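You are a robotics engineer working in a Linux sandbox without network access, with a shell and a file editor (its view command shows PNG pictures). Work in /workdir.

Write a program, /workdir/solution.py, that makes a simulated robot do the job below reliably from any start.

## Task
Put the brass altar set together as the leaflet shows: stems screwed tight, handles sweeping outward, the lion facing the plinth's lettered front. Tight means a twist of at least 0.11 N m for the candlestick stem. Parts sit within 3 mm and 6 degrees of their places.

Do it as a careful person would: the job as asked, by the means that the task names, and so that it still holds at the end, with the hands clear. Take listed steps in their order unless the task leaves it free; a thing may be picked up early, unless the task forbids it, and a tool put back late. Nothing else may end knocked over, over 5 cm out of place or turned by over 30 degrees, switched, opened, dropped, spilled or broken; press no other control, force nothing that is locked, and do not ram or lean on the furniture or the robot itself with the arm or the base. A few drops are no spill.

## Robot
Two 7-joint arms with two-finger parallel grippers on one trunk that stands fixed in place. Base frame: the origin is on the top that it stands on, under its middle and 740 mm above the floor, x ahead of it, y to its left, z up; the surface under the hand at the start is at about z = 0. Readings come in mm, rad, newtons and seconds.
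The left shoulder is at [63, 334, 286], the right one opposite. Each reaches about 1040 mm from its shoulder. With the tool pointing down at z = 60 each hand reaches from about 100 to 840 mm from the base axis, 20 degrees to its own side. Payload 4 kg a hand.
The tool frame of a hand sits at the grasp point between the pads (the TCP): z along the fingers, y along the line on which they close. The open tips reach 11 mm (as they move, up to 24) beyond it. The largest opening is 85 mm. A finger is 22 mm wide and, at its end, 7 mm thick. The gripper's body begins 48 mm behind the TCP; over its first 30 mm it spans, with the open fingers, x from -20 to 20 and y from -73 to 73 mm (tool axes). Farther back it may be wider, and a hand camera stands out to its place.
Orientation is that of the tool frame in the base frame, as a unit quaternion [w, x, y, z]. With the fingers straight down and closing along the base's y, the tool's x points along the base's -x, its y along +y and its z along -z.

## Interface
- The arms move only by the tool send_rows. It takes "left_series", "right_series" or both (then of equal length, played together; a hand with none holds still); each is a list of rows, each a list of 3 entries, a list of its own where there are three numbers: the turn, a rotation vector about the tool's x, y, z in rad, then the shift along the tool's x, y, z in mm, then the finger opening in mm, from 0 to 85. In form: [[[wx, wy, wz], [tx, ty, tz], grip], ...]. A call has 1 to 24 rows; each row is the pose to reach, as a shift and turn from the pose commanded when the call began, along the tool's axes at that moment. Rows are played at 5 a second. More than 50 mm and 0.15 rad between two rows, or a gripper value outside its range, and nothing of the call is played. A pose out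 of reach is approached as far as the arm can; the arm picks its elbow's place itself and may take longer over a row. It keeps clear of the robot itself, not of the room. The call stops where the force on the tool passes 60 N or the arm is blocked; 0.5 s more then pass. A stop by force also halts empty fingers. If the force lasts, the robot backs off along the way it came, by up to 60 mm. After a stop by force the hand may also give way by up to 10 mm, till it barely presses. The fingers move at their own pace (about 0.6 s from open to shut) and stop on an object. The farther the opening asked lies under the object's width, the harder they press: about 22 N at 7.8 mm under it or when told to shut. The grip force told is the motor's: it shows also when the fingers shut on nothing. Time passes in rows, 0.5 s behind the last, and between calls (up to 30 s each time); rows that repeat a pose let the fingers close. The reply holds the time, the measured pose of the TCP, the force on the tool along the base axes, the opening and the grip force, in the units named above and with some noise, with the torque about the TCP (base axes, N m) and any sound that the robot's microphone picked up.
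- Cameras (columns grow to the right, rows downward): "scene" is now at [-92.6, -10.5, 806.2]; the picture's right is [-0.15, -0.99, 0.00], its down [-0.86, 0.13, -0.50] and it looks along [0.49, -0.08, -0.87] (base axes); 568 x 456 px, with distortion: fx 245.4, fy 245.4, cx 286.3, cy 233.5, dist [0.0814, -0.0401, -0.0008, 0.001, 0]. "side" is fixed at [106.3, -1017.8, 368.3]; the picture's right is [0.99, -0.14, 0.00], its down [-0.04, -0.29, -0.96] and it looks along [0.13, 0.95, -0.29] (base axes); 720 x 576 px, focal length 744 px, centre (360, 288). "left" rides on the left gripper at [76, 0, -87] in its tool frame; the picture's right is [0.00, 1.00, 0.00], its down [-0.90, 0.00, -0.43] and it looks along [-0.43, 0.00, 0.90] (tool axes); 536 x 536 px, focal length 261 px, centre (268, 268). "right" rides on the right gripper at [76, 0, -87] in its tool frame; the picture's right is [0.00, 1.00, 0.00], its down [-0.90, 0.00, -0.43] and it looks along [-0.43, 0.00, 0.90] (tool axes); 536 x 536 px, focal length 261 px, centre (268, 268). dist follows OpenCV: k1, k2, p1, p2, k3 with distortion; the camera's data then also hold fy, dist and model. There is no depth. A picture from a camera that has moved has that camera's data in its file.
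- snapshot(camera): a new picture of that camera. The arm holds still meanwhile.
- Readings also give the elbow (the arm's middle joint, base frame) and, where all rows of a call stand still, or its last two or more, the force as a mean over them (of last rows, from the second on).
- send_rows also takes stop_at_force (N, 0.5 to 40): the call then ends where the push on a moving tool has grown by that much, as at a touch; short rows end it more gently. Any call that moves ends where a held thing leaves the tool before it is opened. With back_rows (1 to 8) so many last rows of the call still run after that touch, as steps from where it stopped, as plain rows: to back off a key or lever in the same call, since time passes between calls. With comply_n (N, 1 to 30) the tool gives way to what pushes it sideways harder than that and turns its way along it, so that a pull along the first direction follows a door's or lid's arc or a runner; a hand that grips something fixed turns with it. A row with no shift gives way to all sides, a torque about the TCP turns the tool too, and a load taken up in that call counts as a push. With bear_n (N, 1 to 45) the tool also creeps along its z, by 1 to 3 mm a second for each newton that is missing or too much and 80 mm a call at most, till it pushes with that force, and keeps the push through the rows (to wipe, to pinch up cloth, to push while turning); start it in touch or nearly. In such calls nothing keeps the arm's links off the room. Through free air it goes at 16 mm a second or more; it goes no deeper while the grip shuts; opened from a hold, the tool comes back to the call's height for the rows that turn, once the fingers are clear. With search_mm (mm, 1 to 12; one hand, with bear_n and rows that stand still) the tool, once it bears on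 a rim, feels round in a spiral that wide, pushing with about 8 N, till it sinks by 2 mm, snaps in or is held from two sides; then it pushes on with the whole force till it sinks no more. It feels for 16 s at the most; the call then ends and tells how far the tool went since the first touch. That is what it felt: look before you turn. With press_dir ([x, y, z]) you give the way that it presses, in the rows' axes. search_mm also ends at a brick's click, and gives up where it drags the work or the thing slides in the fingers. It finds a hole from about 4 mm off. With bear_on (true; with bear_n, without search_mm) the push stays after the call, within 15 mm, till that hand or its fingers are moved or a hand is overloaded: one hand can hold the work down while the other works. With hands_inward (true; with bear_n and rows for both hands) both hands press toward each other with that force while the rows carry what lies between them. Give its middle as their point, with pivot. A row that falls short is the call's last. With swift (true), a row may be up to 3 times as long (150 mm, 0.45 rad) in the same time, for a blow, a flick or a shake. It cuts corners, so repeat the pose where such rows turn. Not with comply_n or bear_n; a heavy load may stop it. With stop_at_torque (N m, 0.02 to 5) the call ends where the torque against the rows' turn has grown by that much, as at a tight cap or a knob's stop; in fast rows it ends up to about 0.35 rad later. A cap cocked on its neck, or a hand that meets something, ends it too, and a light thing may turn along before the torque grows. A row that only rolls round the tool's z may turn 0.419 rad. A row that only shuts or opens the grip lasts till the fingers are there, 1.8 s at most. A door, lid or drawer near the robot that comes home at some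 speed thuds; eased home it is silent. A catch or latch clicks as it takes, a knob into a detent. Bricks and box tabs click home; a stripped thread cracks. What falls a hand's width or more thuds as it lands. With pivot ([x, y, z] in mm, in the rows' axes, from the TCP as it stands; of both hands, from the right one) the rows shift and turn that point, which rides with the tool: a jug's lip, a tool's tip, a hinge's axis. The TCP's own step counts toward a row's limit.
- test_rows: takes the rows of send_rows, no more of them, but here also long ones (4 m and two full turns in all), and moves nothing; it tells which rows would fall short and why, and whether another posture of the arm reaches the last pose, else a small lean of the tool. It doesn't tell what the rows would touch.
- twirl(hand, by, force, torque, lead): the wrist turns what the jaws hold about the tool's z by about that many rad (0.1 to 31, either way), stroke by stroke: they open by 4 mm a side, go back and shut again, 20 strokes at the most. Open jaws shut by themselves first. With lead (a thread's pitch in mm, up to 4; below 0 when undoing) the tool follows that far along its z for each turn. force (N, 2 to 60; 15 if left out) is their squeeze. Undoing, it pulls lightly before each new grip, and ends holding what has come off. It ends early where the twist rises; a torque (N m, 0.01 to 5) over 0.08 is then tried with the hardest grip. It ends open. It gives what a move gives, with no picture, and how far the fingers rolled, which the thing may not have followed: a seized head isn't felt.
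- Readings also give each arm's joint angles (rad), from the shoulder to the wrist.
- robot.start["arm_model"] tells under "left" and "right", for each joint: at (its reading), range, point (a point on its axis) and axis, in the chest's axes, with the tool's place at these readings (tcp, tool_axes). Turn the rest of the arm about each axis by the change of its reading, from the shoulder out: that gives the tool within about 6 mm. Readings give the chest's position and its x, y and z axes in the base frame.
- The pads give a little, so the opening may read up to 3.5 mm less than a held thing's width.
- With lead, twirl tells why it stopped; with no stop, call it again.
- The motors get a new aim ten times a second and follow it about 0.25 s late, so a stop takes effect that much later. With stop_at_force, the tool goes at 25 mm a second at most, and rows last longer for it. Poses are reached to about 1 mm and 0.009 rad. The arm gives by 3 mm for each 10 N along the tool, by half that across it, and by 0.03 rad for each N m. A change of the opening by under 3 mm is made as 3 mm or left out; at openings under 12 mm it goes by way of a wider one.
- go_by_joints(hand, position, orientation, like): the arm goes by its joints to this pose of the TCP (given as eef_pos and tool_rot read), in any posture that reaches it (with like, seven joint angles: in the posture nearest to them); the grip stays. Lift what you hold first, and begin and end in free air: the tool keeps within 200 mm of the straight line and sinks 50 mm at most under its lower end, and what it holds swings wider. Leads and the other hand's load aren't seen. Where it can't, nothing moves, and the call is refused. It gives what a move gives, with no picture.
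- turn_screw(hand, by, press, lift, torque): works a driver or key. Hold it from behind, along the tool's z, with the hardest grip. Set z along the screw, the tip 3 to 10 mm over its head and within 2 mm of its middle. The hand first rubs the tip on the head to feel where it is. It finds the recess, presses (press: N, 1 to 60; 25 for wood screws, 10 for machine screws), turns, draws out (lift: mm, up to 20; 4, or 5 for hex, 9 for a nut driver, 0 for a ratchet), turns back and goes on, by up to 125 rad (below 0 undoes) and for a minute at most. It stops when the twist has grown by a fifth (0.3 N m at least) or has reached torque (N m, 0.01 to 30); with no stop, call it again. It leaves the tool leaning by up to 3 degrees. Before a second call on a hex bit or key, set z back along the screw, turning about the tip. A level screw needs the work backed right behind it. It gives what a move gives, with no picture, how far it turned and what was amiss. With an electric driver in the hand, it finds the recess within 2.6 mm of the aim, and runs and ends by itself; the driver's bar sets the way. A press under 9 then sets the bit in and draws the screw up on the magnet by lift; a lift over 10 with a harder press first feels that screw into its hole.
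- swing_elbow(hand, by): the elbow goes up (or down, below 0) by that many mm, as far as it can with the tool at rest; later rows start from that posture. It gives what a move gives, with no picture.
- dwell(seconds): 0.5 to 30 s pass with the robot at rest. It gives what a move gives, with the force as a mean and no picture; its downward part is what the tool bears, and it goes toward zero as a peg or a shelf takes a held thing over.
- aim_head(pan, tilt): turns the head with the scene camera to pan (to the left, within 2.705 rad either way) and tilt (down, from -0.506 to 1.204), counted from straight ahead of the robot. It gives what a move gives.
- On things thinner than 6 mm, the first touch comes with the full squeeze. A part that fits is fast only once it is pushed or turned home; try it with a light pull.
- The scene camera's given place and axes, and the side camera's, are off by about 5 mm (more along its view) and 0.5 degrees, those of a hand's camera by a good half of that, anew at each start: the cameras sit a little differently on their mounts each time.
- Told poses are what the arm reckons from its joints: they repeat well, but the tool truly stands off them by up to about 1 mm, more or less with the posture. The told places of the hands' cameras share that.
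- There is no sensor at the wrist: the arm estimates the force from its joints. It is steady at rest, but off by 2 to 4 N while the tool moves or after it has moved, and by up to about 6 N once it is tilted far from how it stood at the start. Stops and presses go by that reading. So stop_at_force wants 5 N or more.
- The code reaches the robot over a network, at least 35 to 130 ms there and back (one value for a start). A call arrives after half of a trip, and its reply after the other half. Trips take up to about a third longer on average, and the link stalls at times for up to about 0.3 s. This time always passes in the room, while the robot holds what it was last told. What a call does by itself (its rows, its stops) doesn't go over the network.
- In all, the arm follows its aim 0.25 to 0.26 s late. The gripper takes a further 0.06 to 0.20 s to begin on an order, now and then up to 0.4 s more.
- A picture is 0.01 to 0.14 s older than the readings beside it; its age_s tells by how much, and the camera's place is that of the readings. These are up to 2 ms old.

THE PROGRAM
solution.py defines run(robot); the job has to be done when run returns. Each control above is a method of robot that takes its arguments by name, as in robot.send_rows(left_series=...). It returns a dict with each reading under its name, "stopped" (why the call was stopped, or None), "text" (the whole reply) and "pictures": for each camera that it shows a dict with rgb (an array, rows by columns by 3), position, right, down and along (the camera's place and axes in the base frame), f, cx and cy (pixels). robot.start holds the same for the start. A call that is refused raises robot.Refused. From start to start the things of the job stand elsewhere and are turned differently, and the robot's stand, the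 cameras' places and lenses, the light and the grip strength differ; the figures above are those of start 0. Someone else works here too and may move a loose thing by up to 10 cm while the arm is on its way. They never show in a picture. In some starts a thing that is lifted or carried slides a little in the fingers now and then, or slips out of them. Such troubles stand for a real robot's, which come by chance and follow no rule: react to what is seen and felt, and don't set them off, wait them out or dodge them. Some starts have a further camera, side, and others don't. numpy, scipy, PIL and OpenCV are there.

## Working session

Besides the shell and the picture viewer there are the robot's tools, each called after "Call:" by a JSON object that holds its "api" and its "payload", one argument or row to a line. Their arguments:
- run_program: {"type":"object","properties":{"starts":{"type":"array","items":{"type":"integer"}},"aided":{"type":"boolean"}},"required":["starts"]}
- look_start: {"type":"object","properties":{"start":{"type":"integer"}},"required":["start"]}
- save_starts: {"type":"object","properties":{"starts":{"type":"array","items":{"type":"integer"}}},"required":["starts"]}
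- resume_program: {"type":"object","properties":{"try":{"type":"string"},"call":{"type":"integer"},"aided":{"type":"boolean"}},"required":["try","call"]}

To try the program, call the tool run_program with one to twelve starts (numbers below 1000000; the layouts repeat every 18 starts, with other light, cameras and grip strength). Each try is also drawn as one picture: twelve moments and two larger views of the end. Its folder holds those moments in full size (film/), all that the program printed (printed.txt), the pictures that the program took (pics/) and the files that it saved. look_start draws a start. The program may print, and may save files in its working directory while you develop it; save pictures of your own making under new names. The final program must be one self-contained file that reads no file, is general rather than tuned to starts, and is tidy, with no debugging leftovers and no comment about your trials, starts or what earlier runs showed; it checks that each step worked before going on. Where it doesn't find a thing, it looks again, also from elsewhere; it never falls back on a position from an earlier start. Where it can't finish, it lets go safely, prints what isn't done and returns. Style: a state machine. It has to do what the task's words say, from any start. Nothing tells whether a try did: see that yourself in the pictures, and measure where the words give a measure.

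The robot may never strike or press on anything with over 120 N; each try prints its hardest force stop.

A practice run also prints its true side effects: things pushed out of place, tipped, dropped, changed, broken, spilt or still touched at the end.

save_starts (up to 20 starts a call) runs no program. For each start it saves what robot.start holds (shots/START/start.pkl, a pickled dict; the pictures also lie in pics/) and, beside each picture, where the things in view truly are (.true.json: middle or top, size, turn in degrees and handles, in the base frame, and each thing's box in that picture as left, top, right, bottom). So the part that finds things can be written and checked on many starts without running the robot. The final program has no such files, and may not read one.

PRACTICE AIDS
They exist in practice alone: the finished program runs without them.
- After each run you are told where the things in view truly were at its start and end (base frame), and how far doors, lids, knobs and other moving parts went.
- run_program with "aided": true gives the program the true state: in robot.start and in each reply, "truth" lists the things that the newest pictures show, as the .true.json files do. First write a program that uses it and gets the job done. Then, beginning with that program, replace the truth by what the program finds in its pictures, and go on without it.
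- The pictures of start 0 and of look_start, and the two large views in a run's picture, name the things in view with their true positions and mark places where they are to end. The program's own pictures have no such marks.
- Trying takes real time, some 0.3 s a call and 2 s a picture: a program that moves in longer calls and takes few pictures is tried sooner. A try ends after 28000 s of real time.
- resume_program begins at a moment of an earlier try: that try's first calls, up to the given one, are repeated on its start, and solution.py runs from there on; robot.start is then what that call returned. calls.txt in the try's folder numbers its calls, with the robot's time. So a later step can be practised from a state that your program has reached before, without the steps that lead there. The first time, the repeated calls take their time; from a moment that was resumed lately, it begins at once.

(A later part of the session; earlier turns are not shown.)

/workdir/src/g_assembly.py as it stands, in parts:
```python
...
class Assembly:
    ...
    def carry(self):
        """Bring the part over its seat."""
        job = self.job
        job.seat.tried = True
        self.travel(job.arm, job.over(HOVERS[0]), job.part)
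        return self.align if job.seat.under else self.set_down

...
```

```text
truly, at the start (base frame, mm): altar plinth middle [368.0, -60.0, 31.0], turned -90.0 degrees; brass urn middle [370.0, -311.0, 51.0], turned -70.0 degrees; urn handle middle [226.0, -347.0, 45.0], turned -90.0 degrees; urn handle middle [227.0, -412.0, 45.0], turned -90.0 degrees; lion lid middle [135.0, -60.0, 32.0], turned 94.0 degrees; drip pan middle [318.0, 151.0, 7.0], turned 16.0 degrees; candle socket middle [266.0, -7.0, 16.0], turned 108.0 degrees; drip pan middle [168.0, 19.0, 7.0], turned -160.0 degrees; candle socket middle [140.0, 276.0, 16.0], turned -62.0 degrees; candlestick stem middle [353.0, 228.0, 14.0], turned -176.0 degrees; candlestick stem middle [363.0, -427.0, 45.0], turned -104.0 degrees; red gift box lid flap middle [530.0, -50.0, 2.0], turned to -0.0 degrees (shut 90.0, open 0.0); red gift box right lid wing middle [595.0, 44.0, 2.0], turned to 0.0 degrees (shut 90.0, open 0.0); red gift box lid middle [597.0, -50.0, 2.0], turned to -0.0 degrees (shut 90.0, open 0.0); gift box leaflet middle [551.0, -430.0, 133.0], turned 90.0 degrees; handle stand middle [227.0, -380.0, 10.0], turned -90.0 degrees
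truly, at the end (base frame, mm): altar plinth middle [368.0, -60.0, 31.0], turned -90.0 degrees; brass urn middle [367.0, -59.0, 65.0], turned -90.0 degrees; urn handle middle [367.0, -3.0, 117.0], turned 89.0 degrees; urn handle middle [368.0, -115.0, 117.0], turned -91.0 degrees; lion lid middle [367.0, -59.0, 140.0], turned -90.0 degrees; drip pan middle [368.0, 50.0, 135.0], turned 15.0 degrees; candle socket middle [368.0, 50.0, 147.0], turned -158.0 degrees; drip pan middle [368.0, -169.0, 135.0], turned -174.0 degrees; candle socket middle [368.0, -169.0, 147.0], turned -156.0 degrees; candlestick stem middle [368.0, 50.0, 97.0], turned 111.0 degrees; candlestick stem middle [368.0, -170.0, 97.0], turned -55.0 degrees
truly, parts that move: red gift box lid flap turns from 90 (shut) to 0 (open) degrees: -0 at the start, -0 to -0 on the way, -0 at the end; red gift box right lid wing turns from 90 (shut) to 0 (open) degrees: 0 at the start, 0 to 0 on the way, 0 at the end; red gift box lid turns from 90 (shut) to 0 (open) degrees: -0 at the start, -0 to -0 on the way, -0 at the end; red gift box left lid wing turns from 90 (shut) to 0 (open) degrees: 0 at the start, 0 to 0 on the way, 0 at the end; red gift box back wall turns from 90 (shut) to 0 (open) degrees: -0 at the start, -0 to -0 on the way, -0 at the end; red gift box left back ear turns from 90 (shut) to 0 (open) degrees: 0 at the start, 0 to 0 on the way, 0 at the end; red gift box right back ear turns from 90 (shut) to 0 (open) degrees: 0 at the start, 0 to 0 on the way, 0 at the end
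[523] examine: no free way
[1018] the altar set is together
[1018] real time 1109 cpu 101 calls 423

start 24: the program ran to its end; ended at 1400 s after 807 calls; force stops 0; side effects: gift box leaflet was pushed out of place; picture: runs/018_start24/film.png
truly, at the start (base frame, mm): altar plinth middle [319.0, -10.0, 31.0], turned 6.0 degrees; brass urn middle [320.0, -200.0, 51.0], turned -81.0 degrees; urn handle middle [164.0, -335.0, 45.0], turned -85.0 degrees; urn handle middle [169.0, -400.0, 45.0], turned -85.0 degrees; lion lid middle [266.0, -509.0, 32.0], turned -46.0 degrees; drip pan middle [314.0, 152.0, 7.0], turned -13.0 degrees; candle socket middle [288.0, 352.0, 16.0], turned 71.0 degrees; drip pan middle [178.0, 159.0, 7.0], turned -36.0 degrees; candle socket middle [438.0, 127.0, 16.0], turned -75.0 degrees; candlestick stem middle [351.0, 270.0, 14.0], turned -115.0 degrees; candlestick stem middle [319.0, -367.0, 14.0], turned -128.0 degrees; gift box leaflet middle [551.0, -380.0, 133.0], turned 90.0 degrees; red gift box lid flap middle [530.0, 0.0, 2.0], turned to -0.0 degrees (shut 90.0, open 0.0); red gift box lid middle [597.0, 0.0, 2.0], turned to -0.0 degrees (shut 90.0, open 0.0); red gift box left lid wing middle [595.0, -95.0, 2.0], turned to 0.0 degrees (shut 90.0, open 0.0); red gift box right lid wing middle [595.0, 94.0, 2.0], turned to 0.0 degrees (shut 90.0, open 0.0)
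truly, at the end (base frame, mm): altar plinth middle [319.0, -10.0, 31.0], turned 6.0 degrees; brass urn middle [319.0, -10.0, 65.0], turned 5.0 degrees; urn handle middle [270.0, -240.0, 6.0], turned 31.0 degrees; urn handle middle [375.0, -6.0, 117.0], turned 6.0 degrees; lion lid middle [266.0, -509.0, 32.0], turned -46.0 degrees; drip pan middle [314.0, 152.0, 7.0], turned -13.0 degrees; candle socket middle [288.0, 352.0, 16.0], turned 71.0 degrees; drip pan middle [178.0, 159.0, 7.0], turned -36.0 degrees; candle socket middle [438.0, 127.0, 16.0], turned -75.0 degrees; candlestick stem middle [351.0, 270.0, 14.0], turned -115.0 degrees; candlestick stem middle [319.0, -367.0, 14.0], turned -128.0 degrees
truly, parts that move: red gift box lid flap turns from 90 (shut) to 0 (open) degrees: -0 at the start, -0 to -0 on the way, -0 at the end; red gift box lid turns from 90 (shut) to 0 (open) degrees: -0 at the start, -0 to -0 on the way, -0 at the end; red gift box left lid wing turns from 90 (shut) to 0 (open) degrees: 0 at the start, 0 to 0 on the way, 0 at the end; red gift box right lid wing turns from 90 (shut) to 0 (open) degrees: 0 at the start, 0 to 0 on the way, 0 at the end; red gift box back wall turns from 90 (shut) to 0 (open) degrees: -0 at the start, -0 to -0 on the way, -0 at the end; red gift box right back ear turns from 90 (shut) to 0 (open) degrees: 0 at the start, 0 to 0 on the way, 0 at the end; red gift box left back ear turns from 90 (shut) to 0 (open) degrees: 0 at the start, 0 to 0 on the way, 0 at the end
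[187] (handle slid 2)
[207] check: no free way
[211] examine: no free way
[274] (handle slid 10)
[287] check: the handle is not where it was put
[415] approach: the handle is not where it was
[617] grasp: the left hand was stopped: stopped in row 5 (left hand): the held thing left the tool; the commanded pose is now the measured one
[617] (handle at [ 240. -181.   30.] bottom 23, grasped at t=616)
[1400] not in place: handle, lid, stem, stem, pan, pan, socket, socket
[1400] real time 1251 cpu 66 calls 807

start 25: the program ran to its end; ended at 646 s after 303 calls; force stops 0; side effects: none; picture: runs/018_start25/film.png
truly, at the start (base frame, mm): altar plinth middle [360.0, -50.0, 31.0], turned -90.0 degrees; brass urn middle [356.0, -304.0, 51.0], turned 96.0 degrees; urn handle middle [240.0, -412.0, 45.0], turned -92.0 degrees; urn handle middle [238.0, -477.0, 45.0], turned -92.0 degrees; lion lid middle [225.0, -131.0, 32.0], turned -35.0 degrees; drip pan middle [209.0, 326.0, 7.0], turned 164.0 degrees; candle socket middle [148.0, 97.0, 16.0], turned -87.0 degrees; drip pan middle [371.0, 210.0, 7.0], turned 77.0 degrees; candle socket middle [252.0, -1.0, 16.0], turned -140.0 degrees; candlestick stem middle [223.0, 113.0, 14.0], turned -91.0 degrees; candlestick stem middle [368.0, -424.0, 14.0], turned -137.0 degrees; gift box leaflet middle [551.0, -430.0, 133.0], turned 90.0 degrees; red gift box right lid wing middle [595.0, 44.0, 2.0], turned to 0.0 degrees (shut 90.0, open 0.0); red gift box lid flap middle [530.0, -50.0, 2.0], turned to -0.0 degrees (shut 90.0, open 0.0); handle stand middle [239.0, -445.0, 10.0], turned -92.0 degrees; red gift box lid middle [597.0, -50.0, 2.0], turned to -0.0 degrees (shut 90.0, open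 0.0)
truly, at the end (base frame, mm): altar plinth middle [360.0, -50.0, 31.0], turned -90.0 degrees; brass urn middle [360.0, -49.0, 65.0], turned -90.0 degrees; urn handle middle [360.0, -124.0, 59.0], turned -90.0 degrees; urn handle middle [360.0, 7.0, 117.0], turned 89.0 degrees; lion lid middle [225.0, -131.0, 32.0], turned -35.0 degrees; drip pan middle [209.0, 326.0, 7.0], turned 164.0 degrees; candle socket middle [148.0, 97.0, 16.0], turned -87.0 degrees; drip pan middle [371.0, 210.0, 7.0], turned 77.0 degrees; candle socket middle [252.0, -1.0, 16.0], turned -140.0 degrees; candlestick stem middle [223.0, 113.0, 14.0], turned -91.0 degrees; candlestick stem middle [368.0, -424.0, 14.0], turned -137.0 degrees
truly, parts that move: red gift box right lid wing turns from 90 (shut) to 0 (open) degrees: 0 at the start, 0 to 0 on the way, 0 at the end; red gift box lid flap turns from 90 (shut) to 0 (open) degrees: -0 at the start, -0 to -0 on the way, -0 at the end; red gift box lid turns from 90 (shut) to 0 (open) degrees: -0 at the start, -0 to -0 on the way, -0 at the end; red gift box right back ear turns from 90 (shut) to 0 (open) degrees: 0 at the start, 0 to 0 on the way, 0 at the end; red gift box back wall turns from 90 (shut) to 0 (open) degrees: -0 at the start, -0 to -0 on the way, -0 at the end; red gift box left lid wing turns from 90 (shut) to 0 (open) degrees: 0 at the start, 0 to 0 on the way, 0 at the end; red gift box left back ear turns from 90 (shut) to 0 (open) degrees: 0 at the start, 0 to 0 on the way, 0 at the end
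[263] (handle slid 14)
[293] insert: the handle doesn't go in
[293] (handle at [ 359. -105.  134.] bottom 98, grasped at t=252)
[342] no handle found; looking again
[406] choose: no way to take the handle
[441] choose: no way to take the handle
[484] choose: no way to take the handle
[518] choose: no way to take the handle
[562] choose: no way to take the handle
[595] choose: no way to take the handle
[638] choose: no way to take the handle
[646] not in place: handle, lid, stem, stem, pan, pan, socket, socket
[646] real time 575 cpu 42 calls 303

start 26: the program ran to its end; ended at 2270 s after 1052 calls; force stops 0; side effects: none; picture: runs/018_start26/film.png
truly, at the start (base frame, mm): altar plinth middle [379.0, -105.0, 31.0], turned 90.0 degrees; brass urn middle [153.0, -125.0, 51.0], turned -10.0 degrees; urn handle middle [230.0, -451.0, 45.0], turned -55.0 degrees; urn handle middle [267.0, -505.0, 45.0], turned -55.0 degrees; lion lid middle [485.0, -224.0, 32.0], turned -88.0 degrees; drip pan middle [268.0, -43.0, 7.0], turned 77.0 degrees; candle socket middle [310.0, 350.0, 16.0], turned 172.0 degrees; drip pan middle [245.0, 47.0, 7.0], turned 161.0 degrees; candle socket middle [336.0, 261.0, 16.0], turned -151.0 degrees; candlestick stem middle [277.0, 175.0, 14.0], turned -149.0 degrees; candlestick stem middle [366.0, -404.0, 14.0], turned 178.0 degrees; gift box leaflet middle [551.0, -480.0, 133.0], turned 90.0 degrees; altar set leaflet middle [538.0, 279.0, 133.0], turned -89.0 degrees; red gift box left lid wing middle [595.0, -195.0, 2.0], turned to 0.0 degrees (shut 90.0, open 0.0); red gift box right lid wing middle [595.0, -6.0, 2.0], turned to 0.0 degrees (shut 90.0, open 0.0); red gift box lid flap middle [530.0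, -100.0, 2.0], turned to -0.0 degrees (shut 90.0, open 0.0)
truly, at the end (base frame, mm): altar plinth middle [379.0, -105.0, 31.0], turned 90.0 degrees; brass urn middle [380.0, -105.0, 65.0], turned 90.0 degrees; urn handle middle [211.0, -269.0, 6.0], turned 0.0 degrees; urn handle middle [380.0, -48.0, 117.0], turned 90.0 degrees; lion lid middle [380.0, -105.0, 140.0], turned 87.0 degrees; drip pan middle [380.0, -214.0, 135.0], turned 92.0 degrees; candle socket middle [379.0, 5.0, 147.0], turned -112.0 degrees; drip pan middle [379.0, 5.0, 135.0], turned 164.0 degrees; candle socket middle [380.0, -215.0, 147.0], turned 159.0 degrees; candlestick stem middle [379.0, 5.0, 97.0], turned 172.0 degrees; candlestick stem middle [380.0, -215.0, 97.0], turned 166.0 degrees
truly, parts that move: red gift box left lid wing turns from 90 (shut) to 0 (open) degrees: 0 at the start, 0 to 0 on the way, 0 at the end; red gift box right lid wing turns from 90 (shut) to 0 (open) degrees: 0 at the start, 0 to 0 on the way, 0 at the end; red gift box lid flap turns from 90 (shut) to 0 (open) degrees: -0 at the start, -0 to -0 on the way, -0 at the end; red gift box right back ear turns from 90 (shut) to 0 (open) degrees: 0 at the start, 0 to 0 on the way, 0 at the end; red gift box lid turns from 90 (shut) to 0 (open) degrees: -0 at the start, -0 to -0 on the way, -0 at the end; red gift box back wall turns from 90 (shut) to 0 (open) degrees: -0 at the start, -0 to -0 on the way, -0 at the end; red gift box left back ear turns from 90 (shut) to 0 (open) degrees: 0 at the start, 0 to 0 on the way, 0 at the end
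[166] grasp: the left hand was stopped: stopped in row 6 (left hand): the held thing left the tool; the commanded pose is now the measured one
[166] (urn at [ 153. -126.   78.] bottom 27, grasped at t=164)
[229] grasp: the right hand was stopped: stopped in row 5 (right hand): the held thing left the tool; the commanded pose is now the measured one
[229] (urn at [ 212. -225.   64.] bottom 19, grasped at t=228)
[283] (urn slid 43)
[296] (urn slid 14)
[402] approach: the handle is not where it was
[421] no handle found; looking again
[732] examine: no free way
[1252] check: no free way
[1256] examine: no free way
[1662] the handle seems to be out of place
[1850] (handle slid 11)
[1851] carry: the left hand was stopped: stopped in row 1 (left hand): the held thing left the tool; the commanded pose is now the measured one
[1851] (handle at [ 211. -240.   26.] bottom 19, grasped at t=1848)
[2270] not in place: handle
[2270] real time 2379 cpu 150 calls 1052

start 28: the program ran to its end; ended at 1752 s after 761 calls; force stops 0; side effects: none; picture: runs/018_start28/film.png
truly, at the start (base frame, mm): altar plinth middle [360.0, -100.0, 31.0], turned -90.0 degrees; brass urn middle [375.0, -563.0, 51.0], turned -3.0 degrees; urn handle middle [219.0, -363.0, 45.0], turned -106.0 degrees; urn handle middle [201.0, -426.0, 45.0], turned -106.0 degrees; lion lid middle [196.0, -82.0, 32.0], turned -21.0 degrees; drip pan middle [320.0, 112.0, 7.0], turned -37.0 degrees; candle socket middle [462.0, -70.0, 16.0], turned -174.0 degrees; drip pan middle [288.0, 366.0, 7.0], turned -157.0 degrees; candle socket middle [156.0, 264.0, 16.0], turned -115.0 degrees; candlestick stem middle [198.0, 52.0, 14.0], turned -124.0 degrees; candlestick stem middle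 [311.0, -336.0, 14.0], turned 128.0 degrees; gift box leaflet middle [551.0, -480.0, 133.0], turned 90.0 degrees; altar set leaflet middle [519.0, 284.0, 133.0], turned -90.0 degrees; red gift box right lid wing middle [595.0, -6.0, 2.0], turned to 0.0 degrees (shut 90.0, open 0.0); red gift box right back ear middle [670.0, 7.0, 2.0], turned to 0.0 degrees (shut 90.0, open 0.0); red gift box lid flap middle [530.0, -100.0, 2.0], turned to -0.0 degrees (shut 90.0, open 0.0)
truly, at the end (base frame, mm): altar plinth middle [360.0, -100.0, 31.0], turned -90.0 degrees; brass urn middle [360.0, -100.0, 65.0], turned -90.0 degrees; urn handle middle [360.0, -44.0, 117.0], turned 90.0 degrees; urn handle middle [459.0, -101.0, 16.0], turned 127.0 degrees; lion lid middle [360.0, -99.0, 140.0], turned -95.0 degrees; drip pan middle [359.0, -210.0, 135.0], turned -37.0 degrees; candle socket middle [360.0, 9.0, 147.0], turned 84.0 degrees; drip pan middle [360.0, 9.0, 135.0], turned -80.0 degrees; candle socket middle [360.0, -211.0, 147.0], turned 5.0 degrees; candlestick stem middle [360.0, 10.0, 97.0], turned 130.0 degrees; candlestick stem middle [360.0, -210.0, 97.0], turned -145.0 degrees
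truly, parts that move: red gift box right lid wing turns from 90 (shut) to 0 (open) degrees: 0 at the start, 0 to 0 on the way, 0 at the end; red gift box right back ear turns from 90 (shut) to 0 (open) degrees: 0 at the start, 0 to 0 on the way, 0 at the end; red gift box lid flap turns from 90 (shut) to 0 (open) degrees: -0 at the start, -0 to -0 on the way, -0 at the end; red gift box lid turns from 90 (shut) to 0 (open) degrees: -0 at the start, -0 to -0 on the way, -0 at the end; red gift box left lid wing turns from 90 (shut) to 0 (open) degrees: 0 at the start, 0 to 0 on the way, 0 at the end; red gift box back wall turns from 90 (shut) to 0 (open) degrees: -0 at the start, -0 to -0 on the way, -0 at the end; red gift box left back ear turns from 90 (shut) to 0 (open) degrees: 0 at the start, 0 to 0 on the way, 0 at the end
[218] (handle slid 2)
[322] (lid slid 2)
[938] approach: the pan is not where it was
[1045] (socket slid 2)
[1128] carry: the left hand was stopped: stopped in row 11 (left hand): the held thing left the tool; the commanded pose is now the measured one
[1128] (socket at [442.  38. 126.] bottom 114, grasped at t=1122)
[1176] carry: no free way
[1176] (socket at [348. 261.  38.] bottom 26, grasped at t=1174)
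[1180] put_back: the socket has slipped
[1180] (socket at [348. 262.  54.] bottom 42, grasped at t=1178)
[1412] the handle seems to be out of place
[1459] choose: no way to take the handle
[1505] choose: no way to take the handle
[1540] choose: no way to take the handle
[1583] choose: no way to take the handle
[1619] choose: no way to take the handle
[1663] choose: no way to take the handle
[1698] choose: no way to take the handle
[1742] choose: no way to take the handle
[1752] not in place: handle
[1752] real time 1716 cpu 120 calls 761

start 29: the program ran to its end; ended at 1097 s after 442 calls; force stops 0; side effects: none; picture: runs/018_start29/film.png
truly, at the start (base frame, mm): altar plinth middle [343.0, 206.0, 31.0], turned -85.0 degrees; brass urn middle [370.0, -36.0, 51.0], turned -76.0 degrees; urn handle middle [189.0, -1.0, 45.0], turned -127.0 degrees; urn handle middle [151.0, -53.0, 45.0], turned -127.0 degrees; lion lid middle [116.0, -160.0, 32.0], turned -60.0 degrees; drip pan middle [192.0, 150.0, 7.0], turned -110.0 degrees; candle socket middle [135.0, 266.0, 16.0], turned 172.0 degrees; drip pan middle [253.0, 523.0, 7.0], turned 143.0 degrees; candle socket middle [410.0, 427.0, 16.0], turned 142.0 degrees; candlestick stem middle [338.0, 476.0, 14.0], turned -76.0 degrees; candlestick stem middle [359.0, -197.0, 14.0], turned -162.0 degrees; altar set leaflet middle [576.0, 578.0, 133.0], turned -94.0 degrees; gift box leaflet middle [551.0, -180.0, 133.0], turned 90.0 degrees; handle stand middle [170.0, -27.0, 10.0], turned -127.0 degrees; red gift box right lid wing middle [595.0, 294.0, 2.0], turned to 0.0 degrees (shut 90.0, open 0.0); red gift box left lid wing middle [595.0, 105.0, 2.0], turned to 0.0 degrees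 (shut 90.0, open 0.0)
truly, at the end (base frame, mm): altar plinth middle [343.0, 206.0, 31.0], turned -86.0 degrees; brass urn middle [342.0, 207.0, 65.0], turned -85.0 degrees; urn handle middle [347.0, 151.0, 117.0], turned -83.0 degrees; urn handle middle [337.0, 262.0, 117.0], turned 95.0 degrees; lion lid middle [342.0, 206.0, 140.0], turned -86.0 degrees; drip pan middle [351.0, 96.0, 135.0], turned -120.0 degrees; candle socket middle [352.0, 97.0, 147.0], turned 41.0 degrees; drip pan middle [334.0, 316.0, 135.0], turned -108.0 degrees; candle socket middle [334.0, 316.0, 147.0], turned 131.0 degrees; candlestick stem middle [334.0, 316.0, 97.0], turned -159.0 degrees; candlestick stem middle [351.0, 97.0, 97.0], turned -157.0 degrees; pink banded bamboo tube middle [320.0, -675.0, 9.0], turned -90.0 degrees; red banded bamboo tube middle [335.0, -723.0, 9.0], turned -90.0 degrees; orange banded bamboo tube middle [335.0, -627.0, 9.0], turned -90.0 degrees
truly, parts that move: red gift box right lid wing turns from 90 (shut) to 0 (open) degrees: 0 at the start, 0 to 0 on the way, 0 at the end; red gift box left lid wing turns from 90 (shut) to 0 (open) degrees: 0 at the start, 0 to 0 on the way, 0 at the end; red gift box lid flap turns from 90 (shut) to 0 (open) degrees: -0 at the start, -0 to -0 on the way, -0 at the end; red gift box lid turns from 90 (shut) to 0 (open) degrees: -0 at the start, -0 to -0 on the way, -0 at the end; red gift box left back ear turns from 90 (shut) to 0 (open) degrees: 0 at the start, 0 to 0 on the way, 0 at the end; red gift box right back ear turns from 90 (shut) to 0 (open) degrees: 0 at the start, 0 to 0 on the way, 0 at the end; red gift box back wall turns from 90 (shut) to 0 (open) degrees: -0 at the start, -0 to -0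 on the way, -0 at the end
[1097] the altar set is together
[1097] real time 1168 cpu 89 calls 442

start 30: the program ran to its end; ended at 1110 s after 488 calls; force stops 0; side effects: none; picture: runs/018_start30/film.png
truly, at the start (base frame, mm): altar plinth middle [354.0, -198.0, 31.0], turned -90.0 degrees; brass urn middle [373.0, -464.0, 51.0], turned -72.0 degrees; urn handle middle [212.0, -535.0, 45.0], turned -71.0 degrees; urn handle middle [233.0, -596.0, 45.0], turned -71.0 degrees; lion lid middle [262.0, -400.0, 32.0], turned 172.0 degrees; drip pan middle [206.0, -241.0, 7.0], turned 92.0 degrees; candle socket middle [108.0, 44.0, 16.0], turned 80.0 degrees; drip pan middle [459.0, -113.0, 7.0], turned -18.0 degrees; candle socket middle [239.0, -65.0, 16.0], turned 8.0 degrees; candlestick stem middle [371.0, 57.0, 14.0], turned 36.0 degrees; candlestick stem middle [300.0, -596.0, 45.0], turned -93.0 degrees; gift box leaflet middle [551.0, -580.0, 133.0], turned 90.0 degrees; handle stand middle [223.0, -566.0, 10.0], turned -71.0 degrees; altar set leaflet middle [568.0, 177.0, 133.0], turned -92.0 degrees; red gift box lid flap middle [530.0, -200.0, 2.0], turned to -0.0 degrees (shut 90.0, open 0.0); red gift box right lid wing middle [595.0, -106.0, 2.0], turned to 0.0 degrees (shut 90.0, open 0.0)
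truly, at the end (base frame, mm): altar plinth middle [353.0, -198.0, 31.0], turned -89.0 degrees; brass urn middle [352.0, -198.0, 65.0], turned -90.0 degrees; urn handle middle [352.0, -254.0, 117.0], turned -90.0 degrees; urn handle middle [351.0, -142.0, 117.0], turned 90.0 degrees; lion lid middle [352.0, -198.0, 140.0], turned -90.0 degrees; drip pan middle [352.0, -88.0, 135.0], turned 106.0 degrees; candle socket middle [354.0, -308.0, 147.0], turned 144.0 degrees; drip pan middle [354.0, -308.0, 135.0], turned 13.0 degrees; candle socket middle [352.0, -88.0, 147.0], turned -58.0 degrees; candlestick stem middle [354.0, -308.0, 97.0], turned 64.0 degrees; candlestick stem middle [352.0, -88.0, 97.0], turned -73.0 degrees; handle stand middle [223.0, -566.0, 10.0], turned -71.0 degrees
truly, parts that move: red gift box lid flap turns from 90 (shut) to 0 (open) degrees: -0 at the start, -0 to -0 on the way, -0 at the end; red gift box right lid wing turns from 90 (shut) to 0 (open) degrees: 0 at the start, 0 to 0 on the way, 0 at the end; red gift box lid turns from 90 (shut) to 0 (open) degrees: -0 at the start, -0 to -0 on the way, -0 at the end; red gift box left lid wing turns from 90 (shut) to 0 (open) degrees: 0 at the start, 0 to 0 on the way, 0 at the end; red gift box back wall turns from 90 (shut) to 0 (open) degrees: -0 at the start, -0 to -0 on the way, -0 at the end; red gift box left back ear turns from 90 (shut) to 0 (open) degrees: 0 at the start, 0 to 0 on the way, 0 at the end; red gift box right back ear turns from 90 (shut) to 0 (open) degrees: 0 at the start, 0 to 0 on the way, 0 at the end
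[539] carry: the left hand was stopped: out of reach
[539] (stem at [364.  58.  78.] bottom 31, grasped at t=530)
[557] examine: no free way
[860] (pan slid 5)
[960] grasp: the socket has slipped
[960] (socket at [107.  45.  41.] bottom 26, grasped at t=958)
[1008] (socket slid 2)
[1110] the altar set is together
[1110] real time 1224 cpu 100 calls 488

start 31: the program ran to its end; ended at 1054 s after 452 calls; force stops 0; side effects: none; picture: runs/018_start31/film.png
truly, at the start (base frame, mm): altar plinth middle [381.0, 213.0, 31.0], turned -94.0 degrees; brass urn middle [379.0, -72.0, 51.0], turned 96.0 degrees; urn handle middle [248.0, -43.0, 45.0], turned -61.0 degrees; urn handle middle [280.0, -100.0, 45.0], turned -61.0 degrees; lion lid middle [260.0, 58.0, 32.0], turned -68.0 degrees; drip pan middle [134.0, 465.0, 7.0], turned -92.0 degrees; candle socket middle [206.0, 129.0, 16.0], turned 81.0 degrees; drip pan middle [317.0, 570.0, 7.0], turned -45.0 degrees; candle socket middle [339.0, 408.0, 16.0], turned 6.0 degrees; candlestick stem middle [158.0, 304.0, 14.0], turned 94.0 degrees; candlestick stem middle [299.0, -215.0, 45.0], turned -55.0 degrees; handle stand middle [264.0, -72.0, 10.0], turned -61.0 degrees; gift box leaflet middle [551.0, -180.0, 133.0], turned 90.0 degrees; altar set leaflet middle [589.0, 556.0, 133.0], turned -85.0 degrees; red gift box lid flap middle [530.0, 200.0, 2.0], turned to -0.0 degrees (shut 90.0, open 0.0); red gift box right lid wing middle [595.0, 294.0, 2.0], turned to 0.0 degrees (shut 90.0, open 0.0)
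truly, at the end (base frame, mm): altar plinth middle [381.0, 213.0, 31.0], turned -94.0 degrees; brass urn middle [380.0, 213.0, 65.0], turned -94.0 degrees; urn handle middle [377.0, 157.0, 117.0], turned -93.0 degrees; urn handle middle [384.0, 269.0, 117.0], turned 86.0 degrees; lion lid middle [380.0, 212.0, 140.0], turned -94.0 degrees; drip pan middle [373.0, 104.0, 135.0], turned -6.0 degrees; candle socket middle [373.0, 103.0, 147.0], turned 93.0 degrees; drip pan middle [388.0, 323.0, 135.0], turned -34.0 degrees; candle socket middle [388.0, 323.0, 147.0], turned -72.0 degrees; candlestick stem middle [373.0, 103.0, 97.0], turned 179.0 degrees; candlestick stem middle [388.0, 323.0, 97.0], turned -85.0 degrees; pink banded bamboo tube middle [320.0, -675.0, 9.0], turned -90.0 degrees; red banded bamboo tube middle [335.0, -723.0, 9.0], turned -90.0 degrees; orange banded bamboo tube middle [335.0, -627.0, 9.0], turned -90.0 degrees
truly, parts that move: red gift box lid flap turns from 90 (shut) to 0 (open) degrees: -0 at the start, -0 to -0 on the way, -0 at the end; red gift box right lid wing turns from 90 (shut) to 0 (open) degrees: 0 at the start, 0 to 0 on the way, 0 at the end; red gift box lid turns from 90 (shut) to 0 (open) degrees: -0 at the start, -0 to -0 on the way, -0 at the end; red gift box right back ear turns from 90 (shut) to 0 (open) degrees: 0 at the start, 0 to 0 on the way, 0 at the end; red gift box left lid wing turns from 90 (shut) to 0 (open) degrees: 0 at the start, 0 to 0 on the way, 0 at the end; red gift box left back ear turns from 90 (shut) to 0 (open) degrees: 0 at the start, 0 to 0 on the way, 0 at the end; red gift box back wall turns from 90 (shut) to 0 (open) degrees: -0 at the start, -0 to -0 on the way, -0 at the end
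[287] (lid slid 2)
[518] examine: no free way
[1054] the altar set is together
[1054] real time 1118 cpu 91 calls 452

start 34: the program ran to its end; ended at 1342 s after 735 calls; force stops 0; side effects: none; picture: runs/018_start34/film.png
truly, at the start (base frame, mm): altar plinth middle [292.0, 59.0, 31.0], turned -89.0 degrees; brass urn middle [108.0, -140.0, 51.0], turned 108.0 degrees; urn handle middle [330.0, -182.0, 45.0], turned -107.0 degrees; urn handle middle [311.0, -244.0, 45.0], turned -107.0 degrees; lion lid middle [222.0, -413.0, 32.0], turned -94.0 degrees; drip pan middle [410.0, 87.0, 7.0], turned -10.0 degrees; candle socket middle [37.0, 221.0, 16.0], turned -119.0 degrees; drip pan middle [296.0, 422.0, 7.0], turned 110.0 degrees; candle socket middle [304.0, 343.0, 16.0], turned 130.0 degrees; candlestick stem middle [164.0, 262.0, 14.0], turned -100.0 degrees; candlestick stem middle [292.0, -346.0, 45.0], turned -113.0 degrees; gift box leaflet middle [501.0, -330.0, 133.0], turned 90.0 degrees; red gift box lid flap middle [480.0, 50.0, 2.0], turned to -0.0 degrees (shut 90.0, open 0.0); red gift box right lid wing middle [545.0, 144.0, 2.0], turned to 0.0 degrees (shut 90.0, open 0.0); red gift box lid middle [547.0, 50.0, 2.0], turned to -0.0 degrees (shut 90.0, open 0.0); red gift box right back ear middle [620.0, 157.0, 2.0], turned to 0.0 degrees (shut 90.0, open 0.0)
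truly, at the end (base frame, mm): altar plinth middle [292.0, 59.0, 31.0], turned -89.0 degrees; brass urn middle [292.0, 59.0, 65.0], turned -89.0 degrees; urn handle middle [180.0, -151.0, 6.0], turned -120.0 degrees; urn handle middle [293.0, 3.0, 117.0], turned -88.0 degrees; lion lid middle [222.0, -413.0, 32.0], turned -94.0 degrees; drip pan middle [410.0, 87.0, 7.0], turned -10.0 degrees; candle socket middle [37.0, 221.0, 16.0], turned -119.0 degrees; drip pan middle [296.0, 422.0, 7.0], turned 110.0 degrees; candle socket middle [304.0, 343.0, 16.0], turned 130.0 degrees; candlestick stem middle [164.0, 262.0, 14.0], turned -100.0 degrees; candlestick stem middle [292.0, -346.0, 45.0], turned -113.0 degrees; teal banded bamboo tube middle [285.0, -729.0, 9.0], turned -90.0 degrees; orange banded bamboo tube middle [285.0, -777.0, 9.0], turned -90.0 degrees; pink banded bamboo tube middle [270.0, -825.0, 9.0], turned -90.0 degrees
truly, parts that move: red gift box lid flap turns from 90 (shut) to 0 (open) degrees: -0 at the start, -0 to -0 on the way, -0 at the end; red gift box right lid wing turns from 90 (shut) to 0 (open) degrees: 0 at the start, 0 to 0 on the way, 0 at the end; red gift box lid turns from 90 (shut) to 0 (open) degrees: -0 at the start, -0 to -0 on the way, -0 at the end; red gift box right back ear turns from 90 (shut) to 0 (open) degrees: 0 at the start, 0 to 0 on the way, 0 at the end; red gift box back wall turns from 90 (shut) to 0 (open) degrees: -0 at the start, -0 to -0 on the way, -0 at the end; red gift box left lid wing turns from 90 (shut) to 0 (open) degrees: 0 at the start, 0 to 0 on the way, 0 at the end; red gift box left back ear turns from 90 (shut) to 0 (open) degrees: 0 at the start, 0 to 0 on the way, 0 at the end
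[192] (handle slid 20)
[198] (handle slid 20)
[200] (handle slid 18)
[210] (handle slid 20)
[212] (handle slid 22)
[221] (handle slid 22)
[224] (handle slid 22)
[231] insert: the handle doesn't go in
[231] (handle at [294.   3. 135.] bottom 99, grasped at t=190)
[234] (handle slid 27)
[240] (handle slid 29)
[252] examine: no free way
[561] approach: the handle is not where it was
[916] grasp: the handle can't be set down as it is held
[916] (handle at [421. -61.  35.] bottom 28, grasped at t=914)
[1342] not in place: handle, lid, stem, stem, pan, pan, socket, socket
[1342] real time 1245 cpu 64 calls 735
```

```bash
cd /workdir
grep -v "^==" runs/018_start18/log.txt | sed -n 1,12p | cut -c1-200; echo; sed -n '/approach.*handle/,$p' runs/018_start34/log.txt | sed -n 1,22p | cut -c1-190
```

```text
   mounts [(array([ 3.4, -1.5,  0.3]), array([-0.12,  0.14, -0.05])), (array([-0.1, -0.6,  3.5]), array([-0.16, -0.27,  0.12]))] leaflets [array([ 545., -425.]), array([540., 340.])]  | true[-0.1  1.2
   views [1, 2, 3, 4, 5, 6, 7, 8, 9, 10, 11, 12, 13, 14] found [('urn', [383.0, -324.0, 51.0], 0), ('socket', [218.0, 105.0, 15.0], 0), ('stem', [275.0, -391.0, 45.0], 0), ('lid', [250.0, -515.0, 32.0
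   #15 locate urn 0.91 moved [0.11 0.04 0.29] [ 0. -0. -0.] | true[0.3 0.3 0.5] yaw 82.0 (82) tilt 0 (0)
   #16 locate urn 0.89 moved [ 0.01 -0.05 -0.64] [-0.  -0.  -0.1] | true[0.3 0.3 1.1] yaw 82.0 (82) tilt 0 (0)
   #17 locate urn 0.88 moved [-0.01 -0.07 -0.36] [-0.  0.  0.] | true[0.3 0.4 1.5] yaw 82.0 (82) tilt 0 (0)
   #18 load 0.80 w 50.1 moved [-0.1  -0.57  0.39] [-0.6  0.2  0. ] | true[-0.4 -0.3  1.3] yaw 83.0 (82) tilt 1 (1)
   #19 load 0.88 w 50.1 moved [ 0.21 -0.01  0.06] [-0.  -0.1  0.1] | true[-1.   0.5  1.8] yaw 81.0 (81) tilt 0 (0)
   #19 locate plinth 0.73 moved [-0.33  0.06  0.01] [-0.   0.  -0.1] | true[0.2 1.2 2.3] yaw -99.0 (81) tilt 0 (0)
   #20 load 0.86 w 50.1 moved [-0.01  0.06  0.02] [ 0.  0. -0.] | true[-0.5  0.2  0.9] yaw 81.0 (81) tilt 0 (0)
   #20 locate plinth 0.73 moved [ 0.09  0.   -0.02] [-0.  0. -0.] | true[0.1 1.2 2.3] yaw -99.0 (81) tilt 0 (0)
   stop: stopped in row 5 (right hand): the force on the tool changed by as much as was asked; the commanded pose now lies on the row's line, as far along as the tool got False F [ 0.8  0.7 -2.7] z 12
   #21 load 0.85 w 50.1 moved [-0.19 -0.01  0.02] [-0.   0.1 -0. ] | true[-1.1  0.7  1.2] yaw 81.0 (81) tilt 0 (0)

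== approach t=172 call=77 cpu=21 handle right lean 0.00 cost 0.3 at [ 330. -183.   46.] tilt 0 -> seat
   #23 locate handle 0.78 moved [ 0.17  0.16 -1.38] [-0.  0. -0.] | true[-0.2  0.8 -0.1] yaw -107.0 (-107) tilt 0 (0)
   #24 locate handle 0.85 moved [0.15 0.12 0.09] [-0.   0.  -0.1] | true[-0.3  0.6 -0.2] yaw -107.0 (-107) tilt 0 (0)
   #25 locate handle 0.86 moved [-0.    0.18  0.38] [-0.   0.   0.1] | true[-0.4  0.4 -0.6] yaw -107.0 (-107) tilt 0 (0)
== grasp t=188 call=89 cpu=22
   #26 load 0.83 w 12.1 moved [ -0.06  -0.82 -19.88] [-1.9  0.7 -1.1] | true[-0.2 -0.1 18.4] yaw -108.0 (-108) tilt 0 (2)
== carry t=192 call=92 cpu=22
== align t=197 call=94 cpu=22
   #27 load 0.66 w 12.1 moved [ 0.26 19.5   5.76] [35.1 -0.2 -1.3] | true[-0.5 -7.2 22. ] yaw -89.0 (-91) tilt 2 (35)
   #27 locate urn 0.72 moved [ 0.47  0.23 -0.17] [0.  0.1 0.1] | true[ 0.2 -0.3 -0.7] yaw -89.0 (-89) tilt 0 (0)
   #28 load 0.48 w 12.1 moved [  0.56 -17.24   4.24] [-30.5  -0.3   1.1] | true[-1.  10.6 17.8] yaw -87.0 (-88) tilt 33 (31)
   #28 locate urn 0.62 moved [-0.05 -0.02 -0.18] [-0.3  0.1  0. ] | true[ 0.2 -0.5 -0.5] yaw -89.0 (-89) tilt 0 (0)
== insert t=200 call=98 cpu=23
   off home [-0.28  0.02 16.68] [ 0.  -0.1 -0. ] F [ 1.  -1.5 -1.5] -> align
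== align t=208 call=101 cpu=23
   #29 load 0.63 w 12.1 moved [-0.67 18.93  6.93] [34.7  0.7 -0.4] | true[ 0.2 -5.5 21.1] yaw -88.0 (-90) tilt 3 (34)
   #29 locate urn 0.79 moved [ 0.4  -0.02  0.35] [ 0.3 -0.1 -0. ] | true[-0.1 -0.3 -0.9] yaw -89.0 (-89) tilt 0 (0)
   #30 load 0.63 w 12.1 moved [  0.65 -21.06   6.83] [-38.3  -0.4   0.5] | true[-0.  11.7 14.9] yaw -87.0 (-89) tilt 37 (38)
   #30 locate urn 0.59 moved [-0.37 -0.2  -0.15] [-0.5  0.1 -0.1] | true[ 0.1 -0.5 -0.7] yaw -89.0 (-89) tilt 0 (1)
== insert t=212 call=105 cpu=25
   off home [ 0.21  0.05 17.08] [-0.1  0.2 -0.1] F [ 0.7  0.  -1.6] -> align
== align t=219 call=108 cpu=25
```

```bash
cd /workdir && python3 -m dev.looks 018_start34 25 26 27 28 -p 50 -b 400
```

```text
(no output)
```

View /workdir/v/a.png

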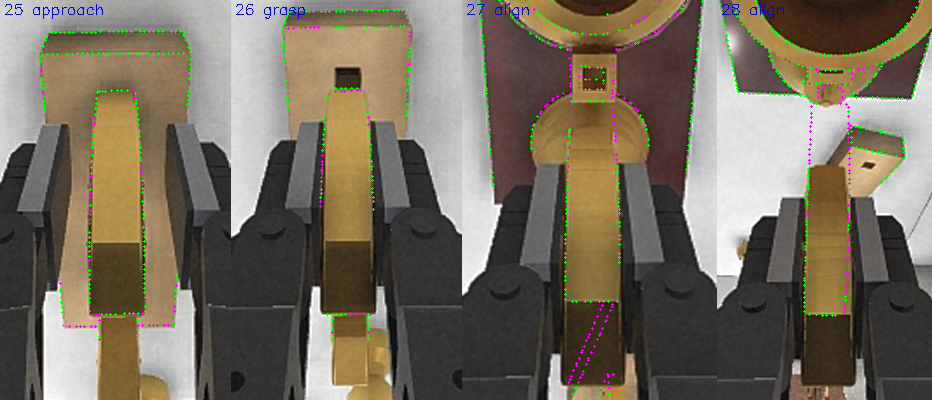

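```bash
cd /workdir && f() { cut -c1-170 | sed 's/stopped in row \([0-9]*\).*got False/row \1/' ; }; echo S25; grep -v "locate urn" runs/018_start25/log.txt | awk '/approach.*handle/{n++} n==2' | grep -v "^== \(carry\|align\)" | sed -n 4,30p | f; echo S24; awk '/approach.*handle/{n++} n==2' runs/018_start24/log.txt | grep -v "locate urn"| sed -n '1p;4,20p' | f
```

```text
S25
   #33 locate handle 0.95 moved [ 0.01 -0.2  -0.55] [ 0.1 -0.  -0. ] | true[-0.  -0.3  1.4] yaw -92.0 (-92) tilt 0 (0)
== grasp t=250 call=121 cpu=26
   #34 load 0.83 w 12.1 moved [-0.02  0.04  0.1 ] [0.  0.2 0. ] | true[-0.  -0.2  1.5] yaw -92.0 (-92) tilt 0 (0)
   #35 load 0.68 w 12.1 moved [  0.41   0.48 -13.69] [ 0.8 -1.3  0.2] | true[  2.  -19.4 -12.7] yaw -89.0 (-90) tilt 17 (2)
   #36 load 0.67 w 12.1 moved [ 0.01 -0.01 -0.01] [-0.1  0.   0. ] | true[  1.4 -19.7 -12.7] yaw -89.0 (-90) tilt 18 (0)
== insert t=265 call=131 cpu=27
   off home [ 0.2   0.09 17.34] [0.1 0.  0.3] F [-0.2  0.5 -0.6] -> align
   #37 load 0.62 w 12.1 moved [ 0.01  0.   -0.02] [ 0. -0.  0.] | true[  1.1 -19.8 -12.7] yaw -89.0 (-90) tilt 18 (0)
   #38 load 0.68 w 12.1 moved [ 0.02  0.02 -0.01] [ 0. -0. -0.] | true[  0.8 -19.7 -12.8] yaw -89.0 (-90) tilt 18 (0)
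== insert t=276 call=138 cpu=28
   off home [-0.22 -0.06 16.98] [ 0.1 -0.   0.1] F [-0.6  1.1 -1.8] -> align
   #39 load 0.61 w 12.1 moved [ 0.    0.   -0.01] [-0.  -0.   0.1] | true[  1.  -19.9 -12.9] yaw -89.0 (-90) tilt 18 (0)
   #40 load 0.70 w 12.1 moved [ 0.03 -0.   -0.  ] [-0. -0. -0.] | true[  1.2 -19.5 -12.2] yaw -89.0 (-90) tilt 18 (0)
== insert t=286 call=145 cpu=29
>>> insert: the handle doesn't go in
== recover t=293 call=148 cpu=29
== put_back t=295 call=149 cpu=29
   #41 load 0.58 w 12.1 moved [ 0.03 -0.01 -0.01] [-0.  -0.1  0. ] | true[  0.9 -19.8 -12.5] yaw -89.0 (-90) tilt 18 (0)
== let_go t=296 call=151 cpu=30
   stop: stopped in row 3 (left hand): the force on the tool changed by as much as was asked; the commanded pose now lies on the row's line, as far along as the tool got 
== release t=303 call=153 cpu=30
== examine t=306 call=155 cpu=30
   #44 seated handle False home share 0.25 contrast 0.00
   #47 locate plinth 0.80 moved [-0.1  -0.07  0.06] [-0.  0. -0.] | true[ 1.1 -0.5  0.9] yaw -90.0 (-90) tilt 0 (0)
== identify t=342 call=176 cpu=31
   views [45, 46, 47] found [('socket', [147.0, 97.0, 15.0], 0), ('lid', [223.0, -132.0, 32.0], 0), ('pan', [371.0, 211.0, 6.0], 0), ('pan', [208.0, 326.0, 6.0], 0), ('st
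== choose t=342 call=176 cpu=32
S24
== approach t=253 call=126 cpu=22 handle right lean 0.00 cost 0.3 at [263. -16. 116.] tilt 0 -> seat
   #40 locate handle 0.78 moved [0.12 0.97 0.54] [ 2.   0.4 -1.9] | true[-1.6 -1.3  0.7] yaw -175.0 (-177) tilt 0 (4)
== grasp t=266 call=136 cpu=23
   #41 load 0.64 w 11.9 moved [0.09 0.12 0.31] [-0.3 -0.6  0.5] | true[-2.2 -0.6  1.2] yaw -177.0 (-177) tilt 3 (4)
== carry t=270 call=139 cpu=23
== align t=272 call=141 cpu=23
   #42 load 0.64 w 11.9 moved [0.01 0.08 0.08] [ 0.  -0.1  0.1] | true[-1.5 -0.4  0.7] yaw -175.0 (-174) tilt 3 (0)
   #43 load 0.77 w 11.9 moved [10.18  1.29  2.01] [  2.2 -17.8   0.9] | true[-4.4 -0.2  2.9] yaw -176.0 (-175) tilt 3 (18)
== insert t=274 call=145 cpu=24
   stop: stopped in row 12 (right hand): the force on the tool changed by as much as was asked; the commanded pose now lies on the row's line, as far along as the tool go
   off home [-0.63 -0.04  1.07] [ 0.2 -0.2  0. ] F [-0.8  1.   2.1] -> release
== release t=280 call=147 cpu=24
== check t=283 call=149 cpu=24
   #45 seated handle False home share 0.17 contrast 0.00
>>> check: the handle is not where it was put
== recover t=287 call=153 cpu=25
== examine t=291 call=155 cpu=25
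   #48 seated handle False home share 0.17 contrast 0.05
```

```bash
cd /workdir
for s in 26 28; do echo S$s; grep -n "seated handle\|holds handle\|^== approach\|>>>" runs/018_start$s/log.txt | cut -c1-150 | head -24; done
```

```text
S26
7:== approach t=112 call=48 cpu=22 urn left lean 0.00 cost 0.0 at [ 153. -126.   53.] tilt 0 -> seat
13:>>> grasp: the left hand was stopped: stopped in row 6 (left hand): the held thing left the tool; the commanded pose is now the measured one
19:== approach t=193 call=78 cpu=25 urn right lean 0.97 cost 2.0 at [ 211. -224.   43.] tilt 113 -> table
25:>>> grasp: the right hand was stopped: stopped in row 5 (right hand): the held thing left the tool; the commanded pose is now the measured one
31:== approach t=257 call=107 cpu=28 urn right lean 0.88 cost 0.3 at [ 196. -209.   43.] tilt 108 -> table
49:== approach t=327 call=146 cpu=37 urn right lean 0.00 cost 0.0 at [206. 280.  52.] tilt 0 -> seat
70:== approach t=385 call=177 cpu=39 handle left lean 0.01 cost 2.3 at [321. 527.   6.] tilt 90 -> table
72:>>> approach: the handle is not where it was
78:>>> no handle found; looking again
83:== approach t=460 call=215 cpu=41 handle right lean 0.00 cost 0.3 at [ 266. -505.   46.] tilt 0 -> seat
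101:   #64 seated handle True home share 0.74 contrast 0.93
102:   holds handle True [0.03 0.04 0.04] [ 0.1  0.  -0. ]  | true[ 0.1  1.7 -1.3] yaw 90.0 (90) tilt 0 (0)
104:== approach t=512 call=244 cpu=44 handle right lean 0.26 cost 0.8 at [ 229. -450.   46.] tilt 0 -> seat
122:   #72 seated handle True home share 0.71 contrast 0.88
123:   holds handle True [ 0.26 -0.13 -0.06] [0.1 0.  0. ]  | true[ 0.3 -0.1 -0.7] yaw -90.0 (-89) tilt 0 (0)
125:== approach t=559 call=274 cpu=47 lid left lean 0.26 cost 0.0 at [ 486. -225.   33.] tilt 0 -> seat
146:== approach t=622 call=305 cpu=54 stem left lean 0.60 cost 0.8 at [277. 176.  15.] tilt 91 -> table
161:== approach t=683 call=338 cpu=56 stem left lean 0.85 cost 1.2 at [234. 243.  14.] tilt 91 -> table
173:>>> examine: no free way
179:== approach t=772 call=386 cpu=65 stem left lean 0.00 cost 0.0 at [ 210. -242.   45.] tilt 0 -> seat
204:== approach t=945 call=417 cpu=69 stem right lean 0.02 cost 0.0 at [ 366. -404.   15.] tilt 91 -> table
219:== approach t=1009 call=452 cpu=71 stem left lean 0.81 cost 0.3 at [ 392. -450.   14.] tilt 91 -> table
234:== approach t=1094 call=492 cpu=75 stem right lean 0.00 cost 0.0 at [ 391. -451.   45.] tilt 0 -> seat
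255:>>> check: no free way
S28
7:== approach t=107 call=48 cpu=16 urn right lean 0.00 cost 0.0 at [ 375. -564.   52.] tilt 0 -> seat
28:== approach t=175 call=78 cpu=19 handle left lean 0.26 cost 0.3 at [ 201. -426.   45.] tilt 0 -> seat
45:   #30 seated handle True home share 0.76 contrast 0.95
46:   holds handle True [ 0.15 -0.17 -0.01] [ 0.   0.1 -0. ]  | true[-0.2  0.3 -1.1] yaw -89.0 (-90) tilt 0 (0)
48:== approach t=232 call=109 cpu=21 handle left lean 0.26 cost 0.3 at [ 218. -363.   45.] tilt 0 -> seat
66:   #38 seated handle True home share 0.74 contrast 0.92
67:   holds handle True [ 0.16 -0.08 -0.1 ] [ 0.   0.1 -0. ]  | true[ 0.7  0.6 -0.9] yaw 90.0 (90) tilt 0 (0)
69:== approach t=281 call=139 cpu=24 lid right lean 0.01 cost 0.0 at [195. -82.  35.] tilt 1 -> seat
90:== approach t=334 call=169 cpu=30 stem left lean 0.80 cost 0.3 at [ 311. -337.   15.] tilt 91 -> table
105:== approach t=431 call=208 cpu=36 stem right lean 0.00 cost 0.0 at [ 392. -361.   45.] tilt 0 -> seat
131:== approach t=592 call=239 cpu=39 stem left lean 0.53 cost 1.2 at [198.  53.  14.] tilt 90 -> table
146:== approach t=687 call=279 cpu=44 stem right lean 0.00 cost 0.0 at [ 362. -451.   45.] tilt 0 -> seat
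171:== approach t=862 call=312 cpu=54 pan right lean 0.00 cost 0.0 at [320. 112.   7.] tilt 0 -> seat
192:== approach t=916 call=342 cpu=58 pan left lean 0.26 cost 0.3 at [287. 367.   6.] tilt 0 -> seat
195:>>> approach: the pan is not where it was
201:== approach t=959 call=365 cpu=60 pan left lean 0.26 cost 0.3 at [257. 416.   7.] tilt 0 -> seat
222:== approach t=1010 call=395 cpu=68 socket right lean 0.26 cost 0.8 at [155. 263.  15.] tilt 0 -> seat
243:== approach t=1075 call=427 cpu=73 socket left lean 0.73 cost 0.8 at [476. -41.  12.] tilt 87 -> table
246:== approach t=1099 call=435 cpu=75 socket left lean 0.05 cost 0.3 at [473. -38.  13.] tilt 87 -> table
255:>>> carry: the left hand was stopped: stopped in row 11 (left hand): the held thing left the tool; the commanded pose is now the measured one
262:== approach t=1151 call=466 cpu=79 socket left lean 0.52 cost 2.0 at [346. 261.  12.] tilt 85 -> table
269:>>> carry: no free way
274:>>> put_back: the socket has slipped
280:== approach t=1198 call=497 cpu=83 socket left lean 0.30 cost 0.3 at [331. 321.  12.] tilt 87 -> table
```

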